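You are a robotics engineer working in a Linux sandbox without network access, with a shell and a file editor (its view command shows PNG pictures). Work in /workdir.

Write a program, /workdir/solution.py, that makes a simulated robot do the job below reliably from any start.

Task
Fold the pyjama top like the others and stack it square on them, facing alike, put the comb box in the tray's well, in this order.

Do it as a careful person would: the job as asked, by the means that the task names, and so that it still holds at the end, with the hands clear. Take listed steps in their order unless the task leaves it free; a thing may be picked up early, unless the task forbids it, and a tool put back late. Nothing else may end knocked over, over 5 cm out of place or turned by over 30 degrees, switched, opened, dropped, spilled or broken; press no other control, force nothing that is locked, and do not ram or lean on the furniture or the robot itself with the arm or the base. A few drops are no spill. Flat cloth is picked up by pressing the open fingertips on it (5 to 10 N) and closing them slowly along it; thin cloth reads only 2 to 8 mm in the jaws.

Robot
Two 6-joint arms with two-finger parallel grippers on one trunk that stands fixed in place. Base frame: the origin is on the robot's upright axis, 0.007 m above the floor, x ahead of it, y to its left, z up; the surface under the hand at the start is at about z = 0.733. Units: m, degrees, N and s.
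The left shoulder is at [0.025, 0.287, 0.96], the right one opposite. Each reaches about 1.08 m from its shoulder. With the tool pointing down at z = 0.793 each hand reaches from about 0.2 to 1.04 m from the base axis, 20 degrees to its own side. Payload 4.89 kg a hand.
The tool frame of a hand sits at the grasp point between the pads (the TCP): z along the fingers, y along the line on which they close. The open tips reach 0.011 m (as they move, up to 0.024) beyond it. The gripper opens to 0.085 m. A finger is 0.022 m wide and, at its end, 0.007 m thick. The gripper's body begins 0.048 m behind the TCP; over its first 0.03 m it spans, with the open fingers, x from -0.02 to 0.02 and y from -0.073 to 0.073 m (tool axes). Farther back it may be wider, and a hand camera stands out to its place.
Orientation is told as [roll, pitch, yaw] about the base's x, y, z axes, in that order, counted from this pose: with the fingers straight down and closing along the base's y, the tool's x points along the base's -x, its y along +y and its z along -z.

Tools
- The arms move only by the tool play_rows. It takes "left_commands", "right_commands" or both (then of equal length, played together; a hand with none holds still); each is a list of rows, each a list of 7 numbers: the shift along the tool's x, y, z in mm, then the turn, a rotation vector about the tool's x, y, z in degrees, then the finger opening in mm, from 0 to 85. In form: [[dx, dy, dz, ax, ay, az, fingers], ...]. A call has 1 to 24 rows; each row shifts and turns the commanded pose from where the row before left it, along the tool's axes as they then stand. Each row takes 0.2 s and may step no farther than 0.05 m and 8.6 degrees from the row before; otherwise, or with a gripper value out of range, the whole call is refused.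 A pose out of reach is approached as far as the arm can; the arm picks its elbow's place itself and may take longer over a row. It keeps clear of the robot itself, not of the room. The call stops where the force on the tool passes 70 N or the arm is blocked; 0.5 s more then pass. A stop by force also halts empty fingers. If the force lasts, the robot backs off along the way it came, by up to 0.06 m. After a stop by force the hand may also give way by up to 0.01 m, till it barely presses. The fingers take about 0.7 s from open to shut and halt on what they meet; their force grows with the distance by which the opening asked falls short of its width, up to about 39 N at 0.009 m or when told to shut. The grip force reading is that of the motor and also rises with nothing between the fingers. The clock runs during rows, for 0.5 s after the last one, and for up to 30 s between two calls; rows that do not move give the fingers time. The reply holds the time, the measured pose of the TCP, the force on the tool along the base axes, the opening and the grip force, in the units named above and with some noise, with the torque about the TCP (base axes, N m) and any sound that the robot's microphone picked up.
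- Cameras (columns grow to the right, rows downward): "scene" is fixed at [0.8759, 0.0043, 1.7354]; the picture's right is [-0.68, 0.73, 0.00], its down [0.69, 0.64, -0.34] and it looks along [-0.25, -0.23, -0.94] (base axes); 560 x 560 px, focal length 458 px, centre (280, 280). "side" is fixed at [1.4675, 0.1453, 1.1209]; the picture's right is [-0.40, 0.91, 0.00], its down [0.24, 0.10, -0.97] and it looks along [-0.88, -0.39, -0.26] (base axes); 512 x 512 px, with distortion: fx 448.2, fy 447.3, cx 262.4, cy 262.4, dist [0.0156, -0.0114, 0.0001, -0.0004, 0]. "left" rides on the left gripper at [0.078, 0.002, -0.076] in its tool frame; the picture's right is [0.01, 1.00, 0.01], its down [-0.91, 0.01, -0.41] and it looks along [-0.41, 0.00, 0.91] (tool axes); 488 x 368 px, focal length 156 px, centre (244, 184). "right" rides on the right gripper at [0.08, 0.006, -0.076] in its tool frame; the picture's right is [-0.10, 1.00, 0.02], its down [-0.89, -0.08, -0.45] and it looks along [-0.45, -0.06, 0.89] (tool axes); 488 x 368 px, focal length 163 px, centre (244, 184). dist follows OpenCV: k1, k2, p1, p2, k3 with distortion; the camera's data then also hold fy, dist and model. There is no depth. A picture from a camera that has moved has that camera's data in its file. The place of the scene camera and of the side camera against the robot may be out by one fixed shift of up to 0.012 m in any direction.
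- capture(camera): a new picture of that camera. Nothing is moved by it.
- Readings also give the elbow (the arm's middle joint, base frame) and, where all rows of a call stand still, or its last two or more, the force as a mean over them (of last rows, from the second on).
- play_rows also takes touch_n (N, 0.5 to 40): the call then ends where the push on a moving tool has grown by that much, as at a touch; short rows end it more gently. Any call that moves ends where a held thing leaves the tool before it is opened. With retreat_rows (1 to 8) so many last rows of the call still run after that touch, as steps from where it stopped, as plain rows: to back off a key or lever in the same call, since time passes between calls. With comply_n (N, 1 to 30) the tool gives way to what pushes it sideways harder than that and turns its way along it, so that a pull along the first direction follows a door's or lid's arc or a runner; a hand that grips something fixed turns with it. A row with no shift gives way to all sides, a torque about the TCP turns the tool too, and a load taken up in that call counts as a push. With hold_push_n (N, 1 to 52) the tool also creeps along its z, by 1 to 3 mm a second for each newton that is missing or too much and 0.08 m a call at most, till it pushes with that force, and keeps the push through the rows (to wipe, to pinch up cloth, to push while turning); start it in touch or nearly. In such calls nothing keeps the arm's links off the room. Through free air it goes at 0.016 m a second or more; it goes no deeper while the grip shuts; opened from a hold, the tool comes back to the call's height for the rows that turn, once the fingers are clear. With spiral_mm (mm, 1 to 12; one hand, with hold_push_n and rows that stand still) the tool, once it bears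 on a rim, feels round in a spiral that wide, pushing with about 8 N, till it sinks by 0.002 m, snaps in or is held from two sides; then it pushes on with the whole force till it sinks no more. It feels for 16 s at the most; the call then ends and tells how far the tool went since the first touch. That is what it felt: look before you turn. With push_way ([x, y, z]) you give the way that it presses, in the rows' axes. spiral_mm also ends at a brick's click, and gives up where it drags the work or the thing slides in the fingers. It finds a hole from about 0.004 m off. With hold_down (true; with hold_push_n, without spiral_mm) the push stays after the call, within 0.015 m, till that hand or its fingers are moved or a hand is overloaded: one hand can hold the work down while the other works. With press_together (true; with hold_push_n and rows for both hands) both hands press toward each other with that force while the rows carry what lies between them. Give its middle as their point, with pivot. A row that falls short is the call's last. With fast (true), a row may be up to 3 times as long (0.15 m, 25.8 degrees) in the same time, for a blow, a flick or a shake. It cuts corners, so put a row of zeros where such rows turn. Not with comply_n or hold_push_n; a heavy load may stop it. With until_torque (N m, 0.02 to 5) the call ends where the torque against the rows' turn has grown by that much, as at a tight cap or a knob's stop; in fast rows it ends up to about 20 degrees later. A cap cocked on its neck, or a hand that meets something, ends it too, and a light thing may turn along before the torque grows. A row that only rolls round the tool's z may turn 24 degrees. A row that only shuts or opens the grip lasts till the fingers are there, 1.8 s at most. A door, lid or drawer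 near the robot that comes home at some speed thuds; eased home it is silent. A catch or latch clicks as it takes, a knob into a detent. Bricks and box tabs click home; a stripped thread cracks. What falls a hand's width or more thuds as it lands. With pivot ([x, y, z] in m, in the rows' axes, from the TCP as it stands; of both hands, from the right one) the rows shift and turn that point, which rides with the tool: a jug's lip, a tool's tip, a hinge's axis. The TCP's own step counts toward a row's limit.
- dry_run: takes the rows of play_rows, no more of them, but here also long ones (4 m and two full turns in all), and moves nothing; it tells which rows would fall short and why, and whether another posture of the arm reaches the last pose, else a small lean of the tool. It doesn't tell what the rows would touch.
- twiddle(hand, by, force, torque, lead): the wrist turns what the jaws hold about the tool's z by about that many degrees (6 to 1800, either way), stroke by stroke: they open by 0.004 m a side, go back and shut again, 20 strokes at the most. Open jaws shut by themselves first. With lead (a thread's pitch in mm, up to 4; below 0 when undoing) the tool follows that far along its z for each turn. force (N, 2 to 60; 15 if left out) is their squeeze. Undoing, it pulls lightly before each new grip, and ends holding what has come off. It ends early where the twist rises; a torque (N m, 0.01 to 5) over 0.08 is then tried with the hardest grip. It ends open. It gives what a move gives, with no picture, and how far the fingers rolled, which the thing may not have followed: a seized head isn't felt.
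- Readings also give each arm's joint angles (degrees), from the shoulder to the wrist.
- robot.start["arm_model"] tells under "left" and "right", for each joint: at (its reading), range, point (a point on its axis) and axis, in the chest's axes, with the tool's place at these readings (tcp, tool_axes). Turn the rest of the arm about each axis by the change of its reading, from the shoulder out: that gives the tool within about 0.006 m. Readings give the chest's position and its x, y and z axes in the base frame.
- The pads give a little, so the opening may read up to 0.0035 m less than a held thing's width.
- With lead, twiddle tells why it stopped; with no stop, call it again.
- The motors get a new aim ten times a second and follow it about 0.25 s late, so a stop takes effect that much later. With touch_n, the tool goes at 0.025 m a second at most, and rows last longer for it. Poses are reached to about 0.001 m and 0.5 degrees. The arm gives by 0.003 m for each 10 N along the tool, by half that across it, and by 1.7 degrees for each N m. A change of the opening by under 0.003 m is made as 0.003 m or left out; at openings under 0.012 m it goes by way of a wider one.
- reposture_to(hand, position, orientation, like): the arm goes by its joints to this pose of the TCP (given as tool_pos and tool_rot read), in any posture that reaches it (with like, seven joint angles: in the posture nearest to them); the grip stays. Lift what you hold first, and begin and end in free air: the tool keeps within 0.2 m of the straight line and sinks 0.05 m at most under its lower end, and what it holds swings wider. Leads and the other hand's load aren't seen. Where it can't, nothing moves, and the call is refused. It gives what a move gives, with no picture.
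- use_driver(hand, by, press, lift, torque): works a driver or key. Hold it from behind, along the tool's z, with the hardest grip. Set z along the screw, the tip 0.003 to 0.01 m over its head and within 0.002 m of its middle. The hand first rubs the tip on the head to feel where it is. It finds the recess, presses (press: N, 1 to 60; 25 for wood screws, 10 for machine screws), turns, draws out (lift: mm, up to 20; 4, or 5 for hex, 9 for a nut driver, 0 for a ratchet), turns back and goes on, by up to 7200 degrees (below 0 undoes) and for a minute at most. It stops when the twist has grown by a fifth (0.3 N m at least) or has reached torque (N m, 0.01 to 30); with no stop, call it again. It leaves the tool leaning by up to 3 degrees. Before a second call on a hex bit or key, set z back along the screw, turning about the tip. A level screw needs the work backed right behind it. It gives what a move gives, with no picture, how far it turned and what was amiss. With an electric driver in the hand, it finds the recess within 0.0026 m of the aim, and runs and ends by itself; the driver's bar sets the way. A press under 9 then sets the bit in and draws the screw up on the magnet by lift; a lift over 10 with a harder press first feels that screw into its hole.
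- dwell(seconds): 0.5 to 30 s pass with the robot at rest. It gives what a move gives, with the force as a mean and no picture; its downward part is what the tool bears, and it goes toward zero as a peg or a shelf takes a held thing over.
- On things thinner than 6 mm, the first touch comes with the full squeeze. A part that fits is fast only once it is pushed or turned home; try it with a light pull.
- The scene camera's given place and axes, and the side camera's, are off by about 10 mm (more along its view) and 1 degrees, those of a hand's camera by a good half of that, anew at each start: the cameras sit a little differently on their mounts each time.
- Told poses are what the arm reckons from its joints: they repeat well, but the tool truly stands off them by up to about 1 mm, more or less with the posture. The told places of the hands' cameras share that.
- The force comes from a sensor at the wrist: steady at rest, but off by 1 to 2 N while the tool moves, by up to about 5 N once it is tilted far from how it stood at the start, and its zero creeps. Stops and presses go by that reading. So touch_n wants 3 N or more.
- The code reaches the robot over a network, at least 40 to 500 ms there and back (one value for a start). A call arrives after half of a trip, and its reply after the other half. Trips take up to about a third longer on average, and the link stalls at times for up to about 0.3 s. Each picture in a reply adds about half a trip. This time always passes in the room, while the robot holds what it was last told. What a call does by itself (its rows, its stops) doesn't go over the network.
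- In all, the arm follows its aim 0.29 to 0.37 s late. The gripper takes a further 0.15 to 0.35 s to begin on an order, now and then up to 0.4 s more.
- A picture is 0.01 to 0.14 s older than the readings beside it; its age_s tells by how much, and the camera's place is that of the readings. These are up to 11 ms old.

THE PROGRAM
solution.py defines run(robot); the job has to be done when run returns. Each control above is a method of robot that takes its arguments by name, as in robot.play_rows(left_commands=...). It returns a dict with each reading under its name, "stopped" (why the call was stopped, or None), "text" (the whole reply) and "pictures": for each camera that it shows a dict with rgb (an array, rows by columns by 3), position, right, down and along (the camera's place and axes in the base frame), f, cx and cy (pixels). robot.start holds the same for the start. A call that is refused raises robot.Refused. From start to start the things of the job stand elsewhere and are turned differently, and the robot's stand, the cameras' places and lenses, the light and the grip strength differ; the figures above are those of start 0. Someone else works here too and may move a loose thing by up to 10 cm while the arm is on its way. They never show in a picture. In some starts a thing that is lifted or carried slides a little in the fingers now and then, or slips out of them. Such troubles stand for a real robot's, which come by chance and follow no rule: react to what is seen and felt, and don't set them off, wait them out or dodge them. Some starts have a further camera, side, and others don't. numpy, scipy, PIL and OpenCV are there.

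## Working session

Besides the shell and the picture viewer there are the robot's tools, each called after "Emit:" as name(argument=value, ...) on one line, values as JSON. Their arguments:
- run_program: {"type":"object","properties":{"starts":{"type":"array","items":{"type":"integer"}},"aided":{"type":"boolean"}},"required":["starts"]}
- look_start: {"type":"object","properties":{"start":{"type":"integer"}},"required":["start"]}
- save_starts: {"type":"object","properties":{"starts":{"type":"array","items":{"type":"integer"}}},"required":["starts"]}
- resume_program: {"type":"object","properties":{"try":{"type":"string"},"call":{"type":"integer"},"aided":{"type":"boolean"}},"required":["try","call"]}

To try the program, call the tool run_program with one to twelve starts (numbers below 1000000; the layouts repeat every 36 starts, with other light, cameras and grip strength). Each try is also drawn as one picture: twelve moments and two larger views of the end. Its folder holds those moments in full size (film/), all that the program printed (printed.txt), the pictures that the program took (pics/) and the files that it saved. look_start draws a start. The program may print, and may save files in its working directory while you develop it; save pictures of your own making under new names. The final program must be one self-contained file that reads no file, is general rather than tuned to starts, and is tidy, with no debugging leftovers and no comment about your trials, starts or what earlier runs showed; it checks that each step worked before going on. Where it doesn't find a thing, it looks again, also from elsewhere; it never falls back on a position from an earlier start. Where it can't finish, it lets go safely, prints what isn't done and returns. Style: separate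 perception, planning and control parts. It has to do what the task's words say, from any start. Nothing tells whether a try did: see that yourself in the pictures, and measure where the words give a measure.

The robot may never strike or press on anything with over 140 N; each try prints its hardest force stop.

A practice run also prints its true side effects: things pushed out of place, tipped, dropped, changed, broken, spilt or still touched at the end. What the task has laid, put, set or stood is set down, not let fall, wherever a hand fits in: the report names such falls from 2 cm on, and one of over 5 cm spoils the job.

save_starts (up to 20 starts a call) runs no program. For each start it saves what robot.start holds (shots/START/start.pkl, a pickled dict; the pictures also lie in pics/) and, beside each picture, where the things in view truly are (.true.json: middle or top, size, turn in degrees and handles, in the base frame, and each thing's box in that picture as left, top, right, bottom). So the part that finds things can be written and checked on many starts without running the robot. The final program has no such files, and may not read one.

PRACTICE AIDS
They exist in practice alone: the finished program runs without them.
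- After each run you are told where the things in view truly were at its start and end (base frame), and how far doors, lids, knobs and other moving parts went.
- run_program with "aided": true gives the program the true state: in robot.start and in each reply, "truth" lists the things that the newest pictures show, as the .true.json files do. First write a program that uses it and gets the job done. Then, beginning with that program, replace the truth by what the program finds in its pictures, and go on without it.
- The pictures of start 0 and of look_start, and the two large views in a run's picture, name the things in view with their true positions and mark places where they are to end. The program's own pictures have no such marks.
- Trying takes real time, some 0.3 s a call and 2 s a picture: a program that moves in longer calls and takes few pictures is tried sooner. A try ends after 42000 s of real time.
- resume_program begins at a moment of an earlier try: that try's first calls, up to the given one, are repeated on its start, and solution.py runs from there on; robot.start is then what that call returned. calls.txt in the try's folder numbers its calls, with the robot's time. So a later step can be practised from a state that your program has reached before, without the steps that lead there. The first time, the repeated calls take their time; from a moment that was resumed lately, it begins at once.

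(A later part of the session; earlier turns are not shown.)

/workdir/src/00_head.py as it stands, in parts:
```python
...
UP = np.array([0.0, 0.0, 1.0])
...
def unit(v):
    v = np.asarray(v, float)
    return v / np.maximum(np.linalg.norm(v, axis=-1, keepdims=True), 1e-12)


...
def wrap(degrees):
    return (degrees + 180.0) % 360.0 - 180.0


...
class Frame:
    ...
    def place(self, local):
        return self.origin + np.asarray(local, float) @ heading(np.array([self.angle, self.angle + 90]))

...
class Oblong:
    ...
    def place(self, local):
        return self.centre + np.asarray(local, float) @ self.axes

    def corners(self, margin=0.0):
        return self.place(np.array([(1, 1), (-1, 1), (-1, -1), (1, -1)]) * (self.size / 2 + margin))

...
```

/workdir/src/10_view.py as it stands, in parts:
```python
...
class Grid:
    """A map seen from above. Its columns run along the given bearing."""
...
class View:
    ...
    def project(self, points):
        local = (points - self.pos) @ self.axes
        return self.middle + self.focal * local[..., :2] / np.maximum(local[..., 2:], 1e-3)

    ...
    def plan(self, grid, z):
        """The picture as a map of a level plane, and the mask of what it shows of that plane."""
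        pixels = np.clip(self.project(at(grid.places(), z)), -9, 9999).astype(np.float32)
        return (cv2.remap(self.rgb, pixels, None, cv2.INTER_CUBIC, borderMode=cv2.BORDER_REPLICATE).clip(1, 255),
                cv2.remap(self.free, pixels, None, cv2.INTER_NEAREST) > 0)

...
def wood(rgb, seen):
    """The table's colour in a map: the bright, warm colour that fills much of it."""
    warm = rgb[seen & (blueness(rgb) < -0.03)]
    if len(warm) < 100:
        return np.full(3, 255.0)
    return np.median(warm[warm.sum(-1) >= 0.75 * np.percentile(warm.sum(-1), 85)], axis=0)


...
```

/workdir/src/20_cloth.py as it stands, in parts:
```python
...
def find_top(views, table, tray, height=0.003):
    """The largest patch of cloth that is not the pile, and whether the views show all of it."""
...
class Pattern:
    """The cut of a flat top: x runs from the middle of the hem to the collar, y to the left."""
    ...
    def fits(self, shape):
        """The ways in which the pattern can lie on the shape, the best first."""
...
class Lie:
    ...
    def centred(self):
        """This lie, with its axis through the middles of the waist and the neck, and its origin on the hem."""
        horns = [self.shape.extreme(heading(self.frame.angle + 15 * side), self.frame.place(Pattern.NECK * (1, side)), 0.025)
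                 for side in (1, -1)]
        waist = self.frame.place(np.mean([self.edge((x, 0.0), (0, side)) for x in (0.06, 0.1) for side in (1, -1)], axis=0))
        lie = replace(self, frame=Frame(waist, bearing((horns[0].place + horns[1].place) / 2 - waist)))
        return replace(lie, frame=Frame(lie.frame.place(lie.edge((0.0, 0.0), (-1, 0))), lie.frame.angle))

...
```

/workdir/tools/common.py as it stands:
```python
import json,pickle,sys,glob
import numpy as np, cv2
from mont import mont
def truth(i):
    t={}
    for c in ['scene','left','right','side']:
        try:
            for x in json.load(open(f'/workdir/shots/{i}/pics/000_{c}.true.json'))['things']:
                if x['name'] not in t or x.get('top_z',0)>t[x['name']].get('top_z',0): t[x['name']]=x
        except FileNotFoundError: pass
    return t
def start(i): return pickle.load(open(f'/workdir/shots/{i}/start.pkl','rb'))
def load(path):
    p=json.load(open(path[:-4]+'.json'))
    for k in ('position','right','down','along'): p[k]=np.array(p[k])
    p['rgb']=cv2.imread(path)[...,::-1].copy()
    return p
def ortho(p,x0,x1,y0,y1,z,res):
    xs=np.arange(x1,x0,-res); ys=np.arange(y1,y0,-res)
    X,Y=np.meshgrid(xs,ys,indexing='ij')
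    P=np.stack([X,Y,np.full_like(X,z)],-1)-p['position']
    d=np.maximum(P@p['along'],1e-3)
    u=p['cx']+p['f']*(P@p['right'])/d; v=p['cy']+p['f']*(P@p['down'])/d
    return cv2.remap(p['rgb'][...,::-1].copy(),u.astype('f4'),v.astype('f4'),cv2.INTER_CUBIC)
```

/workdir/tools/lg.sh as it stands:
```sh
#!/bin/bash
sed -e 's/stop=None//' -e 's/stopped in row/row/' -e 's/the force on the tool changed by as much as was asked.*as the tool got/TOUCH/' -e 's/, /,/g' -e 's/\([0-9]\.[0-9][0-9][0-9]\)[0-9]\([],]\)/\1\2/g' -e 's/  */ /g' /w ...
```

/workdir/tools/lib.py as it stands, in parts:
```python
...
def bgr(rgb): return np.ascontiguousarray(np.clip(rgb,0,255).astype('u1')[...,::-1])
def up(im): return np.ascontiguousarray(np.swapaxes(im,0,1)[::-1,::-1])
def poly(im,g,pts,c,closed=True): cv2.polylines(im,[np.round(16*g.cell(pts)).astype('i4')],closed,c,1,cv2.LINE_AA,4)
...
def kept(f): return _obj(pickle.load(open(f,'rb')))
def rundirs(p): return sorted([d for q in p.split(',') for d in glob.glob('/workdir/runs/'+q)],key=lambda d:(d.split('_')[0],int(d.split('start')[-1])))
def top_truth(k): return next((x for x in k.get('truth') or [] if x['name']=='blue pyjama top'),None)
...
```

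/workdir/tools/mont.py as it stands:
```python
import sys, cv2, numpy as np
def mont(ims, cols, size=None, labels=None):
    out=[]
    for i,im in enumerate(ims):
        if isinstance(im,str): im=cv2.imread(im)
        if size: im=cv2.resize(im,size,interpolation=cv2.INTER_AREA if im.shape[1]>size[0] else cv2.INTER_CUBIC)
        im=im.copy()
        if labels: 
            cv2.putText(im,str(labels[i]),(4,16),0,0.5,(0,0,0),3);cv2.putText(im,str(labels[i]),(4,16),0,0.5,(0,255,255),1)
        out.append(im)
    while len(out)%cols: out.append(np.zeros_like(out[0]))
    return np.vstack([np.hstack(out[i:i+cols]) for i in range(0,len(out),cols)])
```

Emit:
run_program(starts=[0,2,5,6,7,9,11,17,21,22,26,28], aided=true)

```text
start 0: the program ran to its end; ended at 341 s after 152 calls; force stops 0; side effects: none; picture: runs/017_start0/film.png
truly, at the start (base frame, m): blue pyjama top middle [0.811, 0.022, 0.762], its own corners (two of the hem, then the upper outer ends) [[0.714, -0.001, 0.736], [0.818, -0.013, 0.735], [0.806, -0.059, 0.772], [0.797, 0.125, 0.734]], the middle of its top edge [0.919, 0.048, 0.744], 23% lying open; comb box middle [0.91, -0.487, 0.742], turned -94.0 degrees; tray's well top [0.721, -0.231, 0.738], turned -95.0 degrees
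truly, at the end (base frame, m): blue pyjama top middle [0.89, -0.235, 0.794], its own corners (two of the hem, then the upper outer ends) [[0.921, -0.177, 0.784], [0.882, -0.197, 0.777], [0.948, -0.138, 0.768], [0.907, -0.247, 0.793]], the middle of its top edge [0.937, -0.297, 0.811], 24% lying open; comb box middle [0.722, -0.232, 0.747], turned 86.0 degrees; tray's well top [0.721, -0.231, 0.738], turned -95.0 degrees; folded pyjama top middle [0.887, -0.242, 0.766]; bamboo tray middle [0.854, -0.241, 0.743], turned -95.0 degrees; folded pyjama top middle [0.89, -0.245, 0.748]

start 2: the program ran to its end; ended at 245 s after 133 calls; force stops 0; side effects: none; picture: runs/017_start2/film.png
truly, at the start (base frame, m): blue pyjama top middle [0.793, 0.105, 0.762], its own corners (two of the hem, then the upper outer ends) [[0.705, 0.119, 0.732], [0.743, 0.079, 0.732], [0.854, 0.147, 0.732], [0.707, 0.177, 0.732]], the middle of its top edge [0.807, 0.185, 0.738], 23% lying open; comb box middle [0.867, -0.437, 0.74], turned -111.0 degrees; tray's well top [0.828, -0.105, 0.735], turned -132.0 degrees; bamboo tray middle [0.926, -0.193, 0.74], turned -132.0 degrees; folded pyjama top middle [0.951, -0.213, 0.764]
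truly, at the end (base frame, m): blue pyjama top middle [0.842, 0.238, 0.747], its own corners (two of the hem, then the upper outer ends) [[0.941, 0.232, 0.74], [0.914, 0.144, 0.744], [0.805, 0.249, 0.755], [0.819, 0.274, 0.742]], the middle of its top edge [0.91, 0.218, 0.747], 28% lying open; comb box middle [0.829, -0.104, 0.745], turned -132.0 degrees; tray's well top [0.828, -0.105, 0.735], turned -132.0 degrees; folded pyjama top middle [0.951, -0.213, 0.764]; bamboo tray middle [0.926, -0.193, 0.74], turned -132.0 degrees; folded pyjama top middle [0.952, -0.217, 0.745]
AttributeError("'NoneType' object has no attribute 'hand'")

start 5: the program crashed; ended at 286 s after 132 calls; force stops 0; side effects: none; picture: runs/017_start5/film.png
truly, at the start (base frame, m): blue pyjama top middle [0.751, -0.108, 0.767], its own corners (two of the hem, then the upper outer ends) [[0.794, -0.021, 0.748], [0.708, -0.119, 0.757], [0.692, -0.069, 0.774], [0.765, -0.17, 0.743]], the middle of its top edge [0.636, -0.157, 0.752], 21% lying open; comb box middle [0.729, -0.665, 0.751], turned -112.0 degrees; tray's well top [0.647, -0.368, 0.747], turned -102.0 degrees; bamboo tray middle [0.776, -0.397, 0.752], turned -102.0 degrees; folded pyjama top middle [0.808, -0.402, 0.776]; folded pyjama top middle [0.811, -0.405, 0.756]
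truly, at the end (base frame, m): blue pyjama top middle [0.794, -0.367, 0.793], its own corners (two of the hem, then the upper outer ends) [[0.921, -0.255, 0.747], [0.87, -0.426, 0.787], [0.778, -0.353, 0.805], [0.784, -0.335, 0.795]], the middle of its top edge [0.85, -0.403, 0.821], 32% lying open; comb box middle [0.635, -0.661, 0.751], turned -108.0 degrees; tray's well top [0.647, -0.368, 0.747], turned -102.0 degrees; folded pyjama top middle [0.81, -0.405, 0.756]; bamboo tray middle [0.776, -0.397, 0.752], turned -102.0 degrees; folded pyjama top middle [0.808, -0.402, 0.774]
Traceback (most recent call last):
  File "solution.py", line 1656, in run
    job.put_box()
    ~~~~~~~~~~~^^
  File "solution.py", line 1572, in put_box
    self.hands.grasp(hand, take, box)
    ~~~~~~~~~~~~~~~~^^^^^^^^^^^^^^^^^
  File "solution.py", line 1440, in grasp
    raise Trouble("the fingers missed the comb box")
<run_path>.Trouble: the fingers missed the comb box

start 6: the program ran to its end; ended at 277 s after 138 calls; force stops 0; side effects: none; picture: runs/017_start6/film.png
truly, at the start (base frame, m): blue pyjama top middle [0.788, 0.1, 0.764], its own corners (two of the hem, then the upper outer ends) [[0.854, 0.169, 0.735], [0.796, 0.079, 0.734], [0.738, 0.142, 0.733], [0.815, 0.008, 0.74]], the middle of its top edge [0.676, 0.058, 0.749], 24% lying open; comb box middle [0.967, -0.425, 0.741], turned -78.0 degrees; tray's well top [0.766, -0.176, 0.737], turned -78.0 degrees; bamboo tray middle [0.901, -0.149, 0.742], turned -78.0 degrees; folded pyjama top middle [0.933, -0.14, 0.766]; folded pyjama top middle [0.937, -0.142, 0.747]
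truly, at the end (base frame, m): blue pyjama top middle [0.923, -0.12, 0.785], its own corners (two of the hem, then the upper outer ends) [[1.005, 0.007, 0.735], [1.002, -0.157, 0.777], [0.892, -0.126, 0.783], [0.892, -0.107, 0.784]], the middle of its top edge [1.01, -0.106, 0.794], 30% lying open; comb box middle [0.776, -0.175, 0.746], turned -78.0 degrees; tray's well top [0.77, -0.176, 0.737], turned -78.0 degrees; folded pyjama top middle [0.936, -0.14, 0.765]; bamboo tray middle [0.904, -0.148, 0.742], turned -78.0 degrees; folded pyjama top middle [0.94, -0.142, 0.746]

start 7: the program crashed; ended at 223 s after 126 calls; force stops 0; side effects: none; picture: runs/017_start7/film.png
truly, at the start (base frame, m): blue pyjama top middle [0.814, 0.097, 0.764], its own corners (two of the hem, then the upper outer ends) [[0.911, 0.125, 0.734], [0.82, 0.132, 0.732], [0.748, 0.172, 0.734], [0.844, 0.001, 0.732]], the middle of its top edge [0.718, 0.061, 0.741], 23% lying open; comb box middle [0.895, -0.512, 0.739], turned -88.0 degrees; tray's well top [0.705, -0.257, 0.735], turned -87.0 degrees
truly, at the end (base frame, m): blue pyjama top middle [0.847, -0.251, 0.79], its own corners (two of the hem, then the upper outer ends) [[0.922, -0.178, 0.79], [0.969, -0.263, 0.785], [0.814, -0.232, 0.793], [0.8, -0.275, 0.785]], the middle of its top edge [0.93, -0.232, 0.817], 24% lying open; comb box middle [0.896, -0.512, 0.739], turned -88.0 degrees; tray's well top [0.705, -0.257, 0.735], turned -87.0 degrees; folded pyjama top middle [0.872, -0.247, 0.763]; folded pyjama top middle [0.875, -0.25, 0.744]; bamboo tray middle [0.839, -0.251, 0.74], turned -87.0 degrees
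Traceback (most recent call last):
  File "solution.py", line 1656, in run
    job.put_box()
    ~~~~~~~~~~~^^
  File "solution.py", line 1573, in put_box
    self.hands.go(self.hands.rise([hand], 0.13), {hand: self.planner.above(hand, put, 0.13)})
    ~~~~~~~~~~~~~^^^^^^^^^^^^^^^^^^^^^^^^^^^^^^^^^^^^^^^^^^^^^^^^^^^^^^^^^^^^^^^^^^^^^^^^^^^^
  File "solution.py", line 1322, in go
    raise Trouble(stopped)
<run_path>.Trouble: stopped in row 6 (right hand): the held thing left the tool; the commanded pose is now the measured one

start 9: the program ran to its end; ended at 308 s after 149 calls; force stops 0; side effects: none; picture: runs/017_start9/film.png
truly, at the start (base frame, m): blue pyjama top middle [0.808, 0.076, 0.755], its own corners (two of the hem, then the upper outer ends) [[0.876, 0.084, 0.747], [0.861, 0.128, 0.746], [0.785, 0.191, 0.731], [0.896, 0.005, 0.731]], the middle of its top edge [0.763, 0.091, 0.732], 23% lying open; comb box middle [0.883, -0.524, 0.739], turned -102.0 degrees; tray's well top [0.76, -0.216, 0.735], turned -109.0 degrees; folded pyjama top middle [0.91, -0.265, 0.764]; bamboo tray middle [0.88, -0.257, 0.74], turned -109.0 degrees
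truly, at the end (base frame, m): blue pyjama top middle [0.892, -0.255, 0.788], its own corners (two of the hem, then the upper outer ends) [[0.913, -0.202, 0.775], [0.799, -0.271, 0.786], [0.919, -0.126, 0.748], [0.899, -0.289, 0.795]], the middle of its top edge [0.963, -0.331, 0.776], 26% lying open; comb box middle [0.759, -0.218, 0.744], turned 71.0 degrees; tray's well top [0.76, -0.216, 0.735], turned -109.0 degrees; folded pyjama top middle [0.911, -0.265, 0.763]; bamboo tray middle [0.88, -0.257, 0.74], turned -109.0 degrees; folded pyjama top middle [0.913, -0.269, 0.744]

start 11: the program crashed; ended at 28 s after 24 calls; force stops 0; side effects: none; picture: runs/017_start11/film.png
truly, at the start (base frame, m): blue pyjama top middle [0.774, -0.117, 0.774], its own corners (two of the hem, then the upper outer ends) [[0.717, -0.186, 0.748], [0.775, -0.142, 0.747], [0.84, -0.186, 0.746], [0.719, -0.066, 0.746]], the middle of its top edge [0.866, -0.069, 0.759], 21% lying open; comb box middle [0.717, -0.652, 0.754], turned -77.0 degrees; tray's well top [0.712, -0.378, 0.75], turned -108.0 degrees
truly, at the end (base frame, m): blue pyjama top middle [0.774, -0.117, 0.774], its own corners (two of the hem, then the upper outer ends) [[0.717, -0.186, 0.748], [0.775, -0.142, 0.747], [0.84, -0.186, 0.746], [0.719, -0.066, 0.746]], the middle of its top edge [0.866, -0.069, 0.759], 21% lying open; comb box middle [0.717, -0.652, 0.754], turned -77.0 degrees; tray's well top [0.712, -0.378, 0.75], turned -108.0 degrees; folded pyjama top middle [0.861, -0.424, 0.779]; folded pyjama top middle [0.863, -0.428, 0.759]; bamboo tray middle [0.832, -0.417, 0.755], turned -108.0 degrees
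Trouble('the tray is not to be seen')
Traceback (most recent call last):
  File "solution.py", line 1656, in run
    job.put_box()
    ~~~~~~~~~~~^^
  File "solution.py", line 1568, in put_box
    take, put = self.planner.box_aims(hand, box)
    ^^^^^^^^^
TypeError: cannot unpack non-iterable NoneType object

start 17: the program ran to its end; ended at 261 s after 145 calls; force stops 0; side effects: none; picture: runs/017_start17/film.png
truly, at the start (base frame, m): blue pyjama top middle [0.839, 0.135, 0.759], its own corners (two of the hem, then the upper outer ends) [[0.78, 0.065, 0.732], [0.889, 0.104, 0.732], [0.897, 0.094, 0.781], [0.801, 0.218, 0.731]], the middle of its top edge [0.931, 0.216, 0.741], 22% lying open; comb box middle [0.98, -0.469, 0.74], turned -103.0 degrees; tray's well top [0.801, -0.212, 0.735], turned -85.0 degrees
truly, at the end (base frame, m): blue pyjama top middle [0.935, -0.174, 0.778], its own corners (two of the hem, then the upper outer ends) [[1.019, -0.038, 0.732], [1.018, -0.192, 0.78], [0.905, -0.267, 0.786], [0.902, -0.025, 0.735]], the middle of its top edge [1.018, -0.182, 0.806], 35% lying open; comb box middle [0.802, -0.214, 0.745], turned 95.0 degrees; tray's well top [0.801, -0.212, 0.735], turned -85.0 degrees; folded pyjama top middle [0.963, -0.196, 0.763]; bamboo tray middle [0.932, -0.2, 0.74], turned -85.0 degrees; folded pyjama top middle [0.967, -0.198, 0.744]

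start 21: the program ran to its end; ended at 268 s after 146 calls; force stops 0; side effects: none; picture: runs/017_start21/film.png
truly, at the start (base frame, m): blue pyjama top middle [0.838, 0.066, 0.765], its own corners (two of the hem, then the upper outer ends) [[0.878, 0.123, 0.745], [0.831, 0.089, 0.759], [0.763, 0.145, 0.747], [0.825, -0.026, 0.745]], the middle of its top edge [0.723, 0.011, 0.752], 25% lying open; comb box middle [0.898, -0.448, 0.753], turned -113.0 degrees; tray's well top [0.742, -0.162, 0.749], turned -84.0 degrees; bamboo tray middle [0.878, -0.148, 0.754], turned -84.0 degrees
truly, at the end (base frame, m): blue pyjama top middle [0.899, -0.135, 0.801], its own corners (two of the hem, then the upper outer ends) [[0.896, -0.112, 0.8], [0.965, -0.117, 0.793], [0.915, -0.051, 0.789], [0.874, -0.167, 0.813]], the middle of its top edge [0.989, -0.134, 0.8], 23% lying open; comb box middle [0.752, -0.16, 0.758], turned -84.0 degrees; tray's well top [0.746, -0.162, 0.749], turned -84.0 degrees; folded pyjama top middle [0.915, -0.142, 0.776]; bamboo tray middle [0.882, -0.148, 0.754], turned -84.0 degrees; folded pyjama top middle [0.919, -0.145, 0.758]

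start 22: the program ran to its end; ended at 370 s after 180 calls; force stops 0; side effects: none; picture: runs/017_start22/film.png
truly, at the start (base frame, m): blue pyjama top middle [0.876, 0.088, 0.781], its own corners (two of the hem, then the upper outer ends) [[0.976, 0.102, 0.75], [0.887, 0.122, 0.748], [0.822, 0.171, 0.751], [0.892, -0.012, 0.748]], the middle of its top edge [0.775, 0.066, 0.758], 23% lying open; comb box middle [0.847, -0.541, 0.756], turned -68.0 degrees; tray's well top [0.778, -0.259, 0.752], turned -98.0 degrees
truly, at the end (base frame, m): blue pyjama top middle [0.94, -0.273, 0.804], its own corners (two of the hem, then the upper outer ends) [[0.888, -0.266, 0.795], [0.927, -0.273, 0.799], [1.038, -0.418, 0.761], [0.944, -0.268, 0.816]], the middle of its top edge [1.052, -0.272, 0.8], 39% lying open; comb box middle [0.784, -0.264, 0.761], turned 81.0 degrees; tray's well top [0.782, -0.26, 0.752], turned -98.0 degrees; folded pyjama top middle [0.936, -0.28, 0.779]; bamboo tray middle [0.906, -0.278, 0.756], turned -98.0 degrees; folded pyjama top middle [0.938, -0.283, 0.761]

start 26: the program ran to its end; ended at 337 s after 161 calls; force stops 0; side effects: none; picture: runs/017_start26/film.png
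truly, at the start (base frame, m): blue pyjama top middle [0.822, 0.159, 0.765], its own corners (two of the hem, then the upper outer ends) [[0.865, 0.224, 0.736], [0.814, 0.168, 0.744], [0.784, 0.241, 0.739], [0.858, 0.088, 0.736]], the middle of its top edge [0.73, 0.089, 0.748], 21% lying open; comb box middle [0.945, -0.412, 0.743], turned -100.0 degrees; tray's well top [0.762, -0.16, 0.74], turned -66.0 degrees
truly, at the end (base frame, m): blue pyjama top middle [0.889, -0.071, 0.789], its own corners (two of the hem, then the upper outer ends) [[0.913, 0.09, 0.745], [0.979, -0.075, 0.787], [0.85, -0.067, 0.786], [0.853, -0.064, 0.788]], the middle of its top edge [0.985, -0.044, 0.798], 33% lying open; comb box middle [0.771, -0.157, 0.748], turned 114.0 degrees; tray's well top [0.766, -0.158, 0.74], turned -66.0 degrees; folded pyjama top middle [0.921, -0.086, 0.768]; bamboo tray middle [0.891, -0.102, 0.745], turned -66.0 degrees; folded pyjama top middle [0.925, -0.087, 0.749]

start 28: the program ran to its end; ended at 238 s after 136 calls; force stops 0; side effects: none; picture: runs/017_start28/film.png
truly, at the start (base frame, m): blue pyjama top middle [0.762, 0.269, 0.764], its own corners (two of the hem, then the upper outer ends) [[0.765, 0.389, 0.737], [0.778, 0.265, 0.76], [0.703, 0.302, 0.753], [0.813, 0.232, 0.735]], the middle of its top edge [0.667, 0.204, 0.744], 20% lying open; comb box middle [0.94, -0.233, 0.743], turned -43.0 degrees; tray's well top [0.786, -0.002, 0.739], turned -91.0 degrees
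truly, at the end (base frame, m): blue pyjama top middle [0.935, -0.006, 0.794], its own corners (two of the hem, then the upper outer ends) [[1.0, 0.077, 0.79], [1.032, -0.058, 0.78], [0.914, 0.031, 0.798], [0.888, -0.008, 0.788]], the middle of its top edge [1.012, -0.02, 0.816], 25% lying open; comb box middle [0.791, -0.011, 0.748], turned 90.0 degrees; tray's well top [0.786, -0.002, 0.739], turned -91.0 degrees; folded pyjama top middle [0.955, -0.002, 0.766]; bamboo tray middle [0.922, -0.004, 0.744], turned -91.0 degrees; folded pyjama top middle [0.959, -0.005, 0.748]
```

```bash
cd /workdir/tools; cat > stage.py <<'E'
# stage.py runs [cols]: per try: flat top, strip, packet, pile (maps), as one row
from lib import *
import lib,re
lib.DBG=lambda *a,**k:None
PAT=Pattern(); ims=[];lab=[]; per=int(sys.argv[2]) if len(sys.argv)>2 else 2; px=1880//(4*per)
def mp(v,c,size,ang,z,box=None):
    g=Grid(c,size,size/px,ang); im=bgr(v.plan(g,z)[0]*175/v.wood[1])
    if box is not None: poly(im,g,box,(0,255,255))
    return cv2.resize(up(im),(px,px))
for d in rundirs(sys.argv[1]):
    st=d.split('start')[1]; sv=sorted(glob.glob(f'/workdir/runs/*_start{st}/k01_survey.pkl'))[-1]; S=kept(sv); tab,tray=S['table'],S['tray']
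    ev=re.findall(r'keep (\d+) (look|pile)| (fold|half|transfer) ',open(d+'/log.txt').read()); last=None; P={}; n=0
    for k,kind,e in ev:
        if kind=='look': last=int(k)
        if kind=='pile': P['pile']=int(k)
        if e and e not in P: P[e]=last
    fr=None
    for e in('fold','half','transfer','pile'):
        if P.get(e) is None: ims.append(np.zeros((px,px,3),'u1')); lab.append(st); continue
        k=kept(glob.glob(d+f'/k{P[e]:02d}_*')[0]); v=k['views'][-1]; t=top_truth(k); h=f" h{1000*(t['top_z']-tab.z):.0f}" if t else ''
        if e=='pile': p=k['pile']; ims.append(mp(v,p.centre,.3,p.angle,p.z+.012,p.corners()))
        else:
            s,_=find_top(k['views'],tab,tray); fr=fr or PAT.fits(s)[0].centred().frame
            ims.append(mp(v,s.centre,.3,wrap(2*fr.angle)/2,tab.z+.014) if e=='transfer' else mp(v,fr.place((.19,0)),.46,wrap(2*fr.angle)/2,tab.z+.005,fr.place([(0,.075),(.38,.075),(.38,-.075),(0,-.075)])))
        lab.append(f"{st}.{P[e]}{h}")
cv2.imwrite('../view/a.png',mont(ims,4*per,None,lab))
E
python stage.py '017*'
```

```text
(no output)
```

View /workdir/view/a.png

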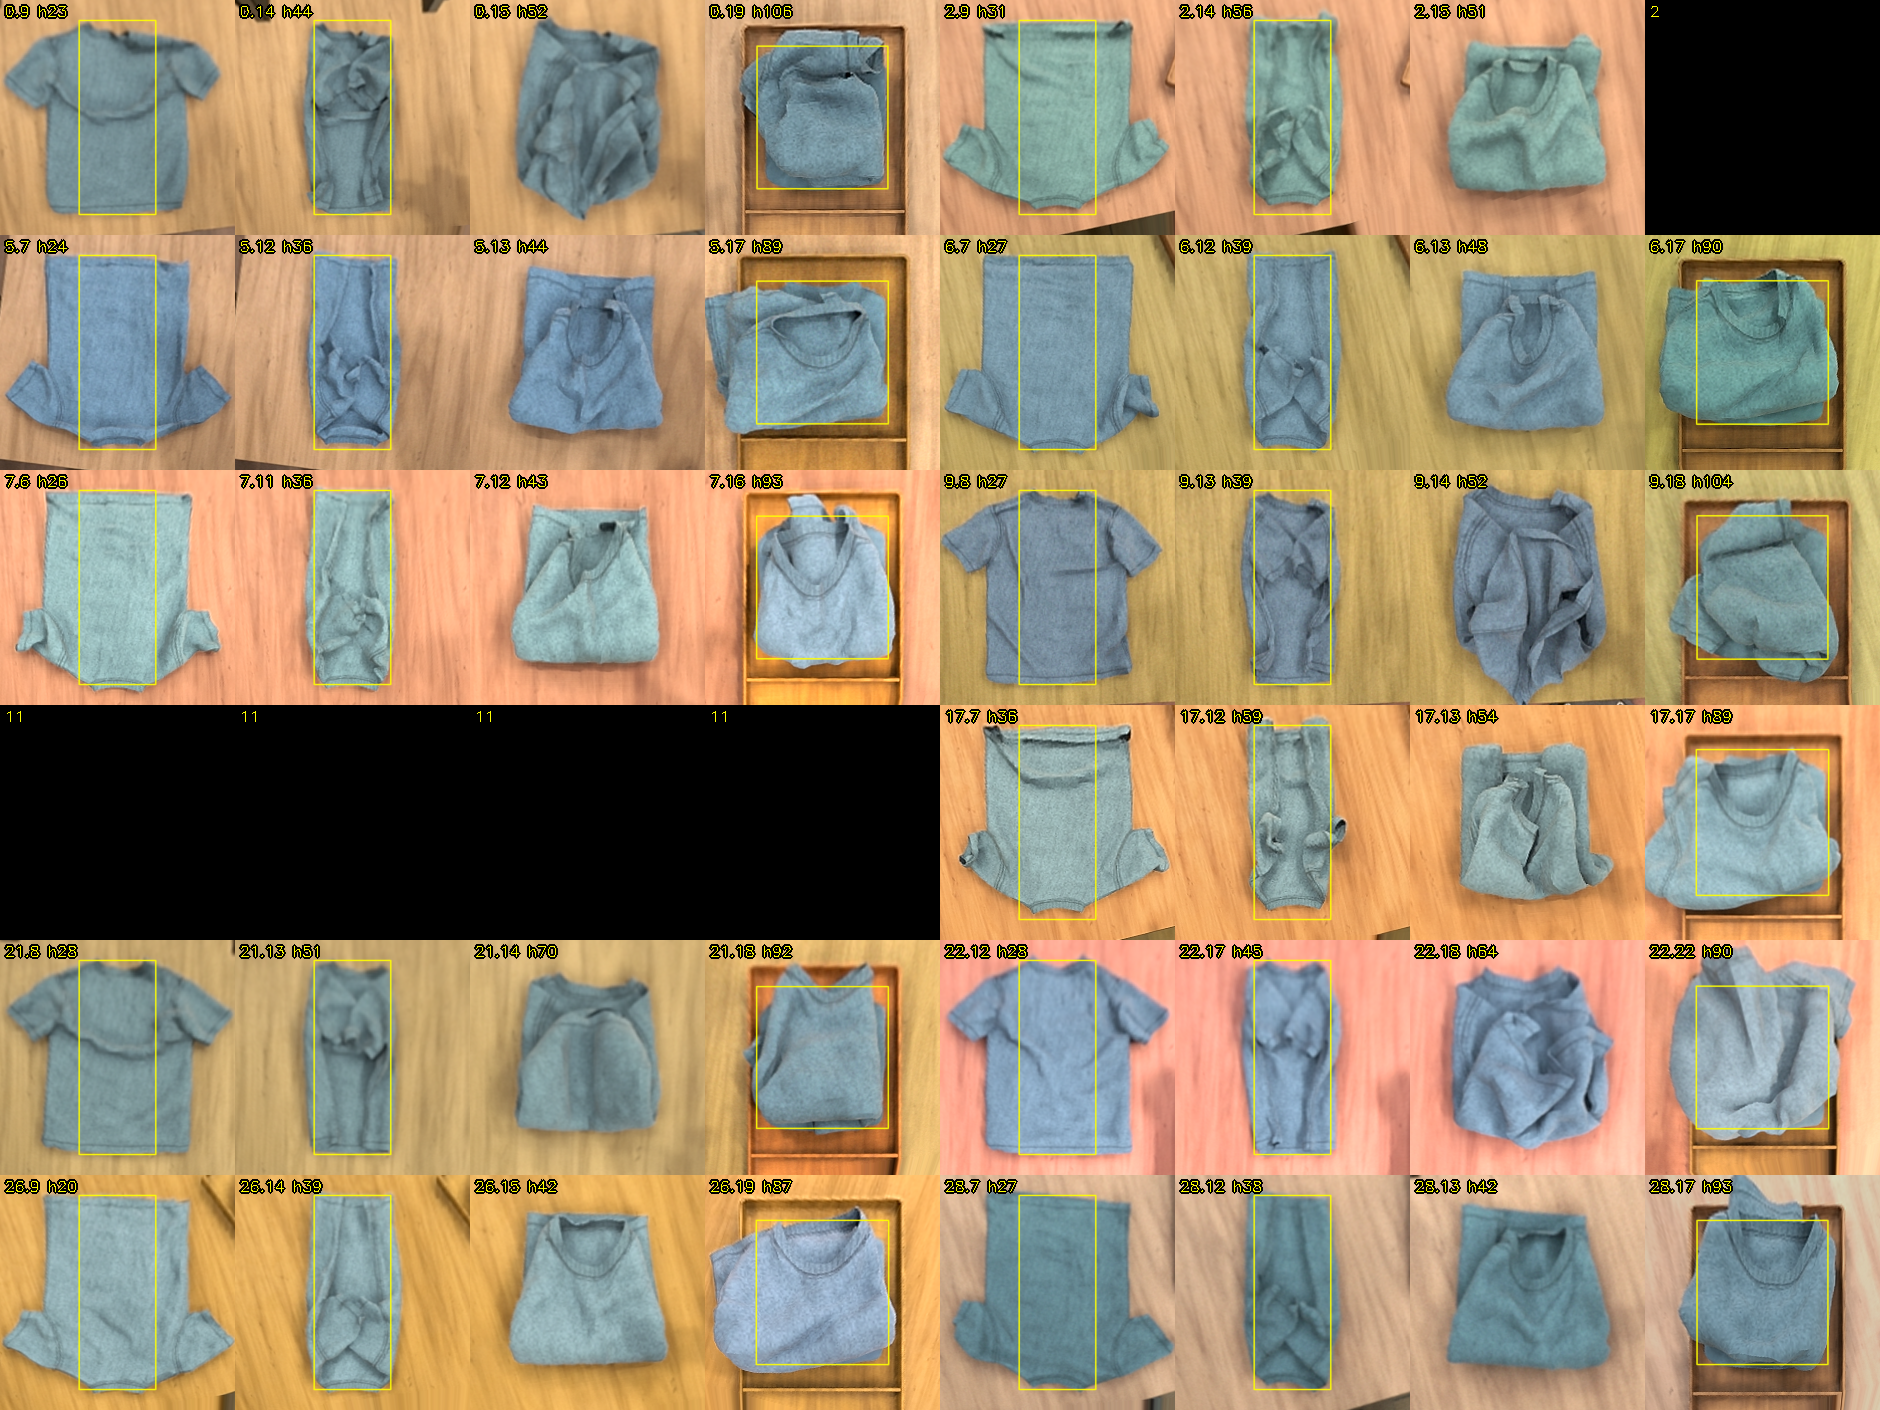

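```bash
cd /workdir/tools
cat > kv.py <<'E'
# kv.py runs tags cols [first]: kept views, upright, cropped round their target
from lib import *
cols=int(sys.argv[3]); px=min(1880//cols,470); ims=[];lab=[]
for d in rundirs(sys.argv[1]):
    fs=[f for f in sorted(glob.glob(d+'/k*.pkl')) if f[:-4].split('_')[-1] in sys.argv[2].split(',')]
    for f in fs[int(sys.argv[4]) if len(sys.argv)>4 else 0:]:
        k=kept(f); v=k['views'][-1]; t=top_truth(k); c=np.array(t['centre']) if t else k.get('target')
        if c is None or f.endswith(('box.pkl','held.pkl','tray.pkl','done.pkl')): im=cv2.resize(v.rgb,(px,px))
        else:
            z=unit(c-v.pos); x=unit(np.cross(z,UP if abs(z[2])<.85 else (1,0,0))); y=np.cross(z,x); u=np.linspace(-.15,.15,px)
            im=cv2.remap(v.rgb,v.project(c+u[None,:,None]*x+u[:,None,None]*y).astype('f4'),None,cv2.INTER_CUBIC)
        ims.append(bgr(im*min(175/v.wood[1],1.6) if v.wood[1]<250 else im*1.2)); lab.append(d.split('runs/')[1].replace('start','')+'.'+f.split('/k')[-1][:-4])
cv2.imwrite('../view/a.png',mont(ims,cols,None,lab))
E
python kv.py '017_start7,017_start28,017_start26' look,watch,pile 5 -5; ./lg.sh 017_start28 | sed -n '/half/,$p' | cut -c1-250
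```

```text
 796 half True 0.0867 [[0.944 0.344]
 [0.578 0.358]]
 796 fold left 0.08 1.2391
 797 #96 t=168.3 l:[0.587,0.358,0.848][0.3,-0.1,88.2] F[-0.2,0.0,0.6] w0.03 g0.1 r:[0.580,-0.499,1.014][-0.3,-9.9,-23.4] F[-0.5,-0.5,-0.7] w0.0265 g0.0
 801 #97 t=169.9 l:[0.588,0.357,0.758][0.1,-0.1,87.6] F[-0.6,-0.7,3.7] w0.03 g0.1 r:[0.580,-0.499,1.014][-0.3,-9.9,-23.5] F[-0.6,-0.4,-0.9] w0.0265 g0.0
 816 #98 t=171.8 l:[0.602,0.357,0.759][-0.1,0.1,87.6] F[-2.2,-0.4,7.5] w0.0015 g96.8 r:[0.580,-0.499,1.014][-0.3,-10.0,-23.5] F[-0.8,-0.4,-0.9] w0.0265 g0.1
 848 #99 t=175.8 l:[0.856,0.348,0.777][22.1,-2.1,88.1] F[-1.0,-0.7,-0.1] w0.0015 g97.2 r:[0.580,-0.499,1.014][-0.3,-9.9,-23.4] F[0.2,-0.3,-0.5] w0.0265 g0.1
 863 #100 t=178.3 l:[0.844,0.345,0.888][22.0,-2.1,88.1] F[-0.7,-0.7,-0.1] w0.0195 g0.0 r:[0.580,-0.499,1.014][-0.3,-9.9,-23.5] F[0.4,-0.5,-1.1] w0.0265 g0.0
 865 #101 t=179.9 l:[0.837,0.357,0.980][0.0,10.3,5.2] F[0.1,0.2,-0.3] w0.0853 g0.0 r:[0.580,-0.499,1.014][0.1,-10.2,-23.0] F[-0.6,-0.1,-0.4] w0.0265 g0.1
 865 keep 13 look open [0.3]
 867 #103 t=182.8 l:[0.58,0.497,1.015][0.0,-10.0,23.9] F[-0.4,-0.3,0.0] w0.0853 g0.1 r:[0.882,-0.021,0.997][0.2,-15.2,17.3] F[0.2,-0.5,-0.7] w0.0853 g0.0
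 869 {'clarity': [0.047,0.010]}
 869 {'collar': array([ 0.07,-0. ])}
 869 keep 14 tray open [0.3]
 870 transfer {'sides': (180,),'slant': 35} Oblong(centre=array([0.776,0.353]),angle=1.7866544657149632,size=array([0.198,0.183]),z=0.0) True Oblong(centre=array([ 0.949,-0.004]),angle=-0.75,size=array([0.184,0.167]),z=0.7747420420668119) ('left',0.1
 872 #105 t=186.8 l:[0.680,0.347,0.864][-35.1,6.5,86.9] F[0.1,0.5,0.9] w0.0548 g0.1 r:[0.579,-0.500,1.016][0.2,-10.1,-23.2] F[-0.4,0.3,0.0] w0.0848 g0.1
 879 #106 t=189.2 l:[0.680,0.347,0.775][-35.2,6.5,87.3] F[0.2,0.5,0.9] w0.0548 g0.1 r:[0.580,-0.500,1.016][-0.2,-9.8,-23.6] F[-0.2,0.4,-1.0] w0.0853 g0.1
 910 #107 t=192.1 l:[0.703,0.348,0.763][-35.6,6.4,87.2] F[1.7,1.0,6.1] w0.0065 g77.6 r:[0.580,-0.500,1.016][-0.2,-9.8,-23.6] F[-0.1,0.3,-0.5] w0.0853 g0.0
 913 keep 15 watch open [0.29]
 995 #109 t=197.2 l:[1.028,-0.005,0.993][-51.0,17.2,77.4] F[0.5,1.8,1.0] w0.006 g73.9 r:[0.580,-0.500,1.016][-0.2,-9.8,-23.6] F[0.0,0.4,-1.0] w0.0853 g0.1
 1033 #110 t=198.9 l:[1.029,-0.004,0.992][-51.5,17.3,77.4] F[0.8,1.8,1.3] w0.006 g74.4 r:[0.839,-0.06,0.970][0.0,-69.7,15.5] F[-1.3,-2.0,-1.0] w0.0848 g0.0
 1037 keep 16 watch open [0.15]
 1088 #112 t=201.5 l:[1.028,-0.005,0.993][-51.6,17.3,77.2] F[0.6,1.2,0.7] w0.006 g74.0 r:[0.583,-0.500,1.011][0.2,-10.5,-23.0] F[-0.1,-0.7,-0.1] w0.0853 g0.0
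 1149 #113 t=204.5 l:[0.864,-0.003,0.797][-54.8,4.5,82.7] F[-0.2,0.0,2.6] w0.006 g74.2 r:[0.582,-0.501,1.011][0.2,-10.5,-23.0] F[-0.1,0.3,0.1] w0.0853 g0.1
 1181 #114 t=207.0 l:[0.832,0.002,0.888][-55.4,4.7,82.7] F[-0.3,0.2,0.7] w0.024 g0.0 r:[0.583,-0.501,1.011][0.2,-10.4,-23.0] F[-0.2,0.4,0.4] w0.0848 g0.0
 1182 #115 t=208.8 l:[0.578,0.499,1.014][-0.1,-10.2,23.6] F[-0.4,-0.3,-0.3] w0.024 g0.2 r:[0.885,-0.022,0.980][-0.2,-19.6,16.9] F[-0.1,-0.4,-0.1] w0.0853 g0.0
 1183 keep 17 pile open [0.25]
 1184 #117 t=210.5 l:[0.578,0.499,1.014][0.2,-10.2,23.5] F[-0.1,-0.2,-0.1] w0.024 g0.0 r:[0.784,-0.056,0.938][0.2,-70.3,17.4] F[-0.9,-2.0,-0.7] w0.0848 g0.0
 1185 keep 18 watch open [0.25]
 1186 #119 t=212.4 l:[0.578,0.498,1.015][0.2,-10.2,23.5] F[-0.1,-0.1,0.2] w0.024 g0.1 r:[0.579,-0.501,1.012][0.5,-10.2,-23.6] F[0.0,-0.8,-0.4] w0.0853 g0.1
 1187 #120 t=214.3 l:[0.580,0.500,1.013][0.2,-10.2,23.5] F[-0.2,-0.4,-0.5] w0.024 g0.0 r:[0.881,-0.017,0.990][-0.4,-14.3,17.4] F[0.0,-0.3,-1.0] w0.0848 g0.1
 1188 {'clarity': [0.038]}
 1188 {'collar': array([0.011,0.002])}
 1188 keep 19 tray open [0.25]
 1189 #122 t=216.0 l:[0.580,0.500,1.014][-0.4,-9.7,23.5] F[-0.6,0.0,0.2] w0.024 g0.0 r:[0.947,-0.234,0.912][0.9,-10.0,3.6] F[-0.1,0.1,-1.0] w0.0853 g0.0
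 1190 keep 20 box open [0.25]
 1191 #124 t=217.8 l:[0.579,0.500,1.015][0.2,-10.2,23.5] F[-0.5,-0.3,0.0] w0.024 g0.1 r:[0.946,-0.238,0.851][-0.1,-0.5,-42.5] F[-0.1,0.3,-1.0] w0.054 g1.1
 1191 keep 21 box open [0.25]
 1193 #126 t=219.2 l:[0.579,0.500,1.015][0.2,-10.2,23.5] F[-0.4,-0.3,0.0] w0.024 g0.1 r:[0.947,-0.240,0.781][-0.1,0.0,-42.1] F[-0.4,0.5,-1.0] w0.054 g0.1
 1194 #127 t=220.7 l:[0.579,0.500,1.015][0.2,-10.2,23.5] F[-0.2,-0.6,0.0] w0.024 g0.1 r:[0.947,-0.239,0.762][-0.1,0.0,-42.1] F[-0.2,0.8,-1.1] w0.054 g0.0
 1196 #128 t=222.9 l:[0.579,0.500,1.015][0.2,-10.2,23.5] F[-0.3,-0.5,0.0] w0.024 g0.1 r:[0.947,-0.239,0.761][-0.1,0.0,-42.1] F[-0.2,1.1,-1.2] w0.0345 g1.2
 1198 #129 t=225.2 l:[0.579,0.500,1.015][0.2,-10.2,23.5] F[-0.2,-0.6,0.2] w0.024 g0.0 r:[0.947,-0.239,0.762][-0.1,0.0,-42.1] F[0.1,1.0,-1.1] w0.0335 g22.8
 1203 #130 t=229.9 l:[0.579,0.500,1.015][0.2,-10.2,23.5] F[-0.4,-0.5,-0.3] w0.024 g0.1 r:[0.792,-0.003,0.897][0.0,0.0,89.5] F[0.3,-0.3,-1.1] w0.0335 g22.9
 1204 keep 22 held open [0.25]
 1206 #132 t=231.5 l:[0.579,0.500,1.015][0.1,-10.2,23.5] F[-0.1,-0.3,0.2] w0.024 g0.1 r:[0.790,-0.003,0.791][0.0,0.0,89.9] F[0.0,1.0,-0.9] w0.0335 g22.3
 1208 #133 t=233.4 stop=row 1 (right hand): TOUCH l:[0.579,0.500,1.015][0.2,-10.2,23.5] F[-0.4,-0.2,0.3] w0.024 g0.1 r:[0.791,-0.002,0.770][0.0,0.0,89.9] F[-0.4,0.5,-0.9] w0.0335 g23.0
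 1214 #134 t=236.6 l:[0.579,0.500,1.015][0.2,-10.2,23.5] F[-0.2,-0.1,0.2] w0.024 g0.1 r:[0.790,-0.002,0.870][0.0,0.0,89.9] F[-0.3,0.5,-0.9] w0.0425 g0.1
 1215 #135 t=237.9 l:[0.579,0.500,1.015][0.2,-10.2,23.5] F[-0.7,-0.2,0.4] w0.024 g0.0 r:[0.824,0.009,0.908][-0.1,-0.1,20.4] F[-0.2,0.0,-0.8] w0.0853 g0.0
 1215 keep 23 done open [0.25]
```

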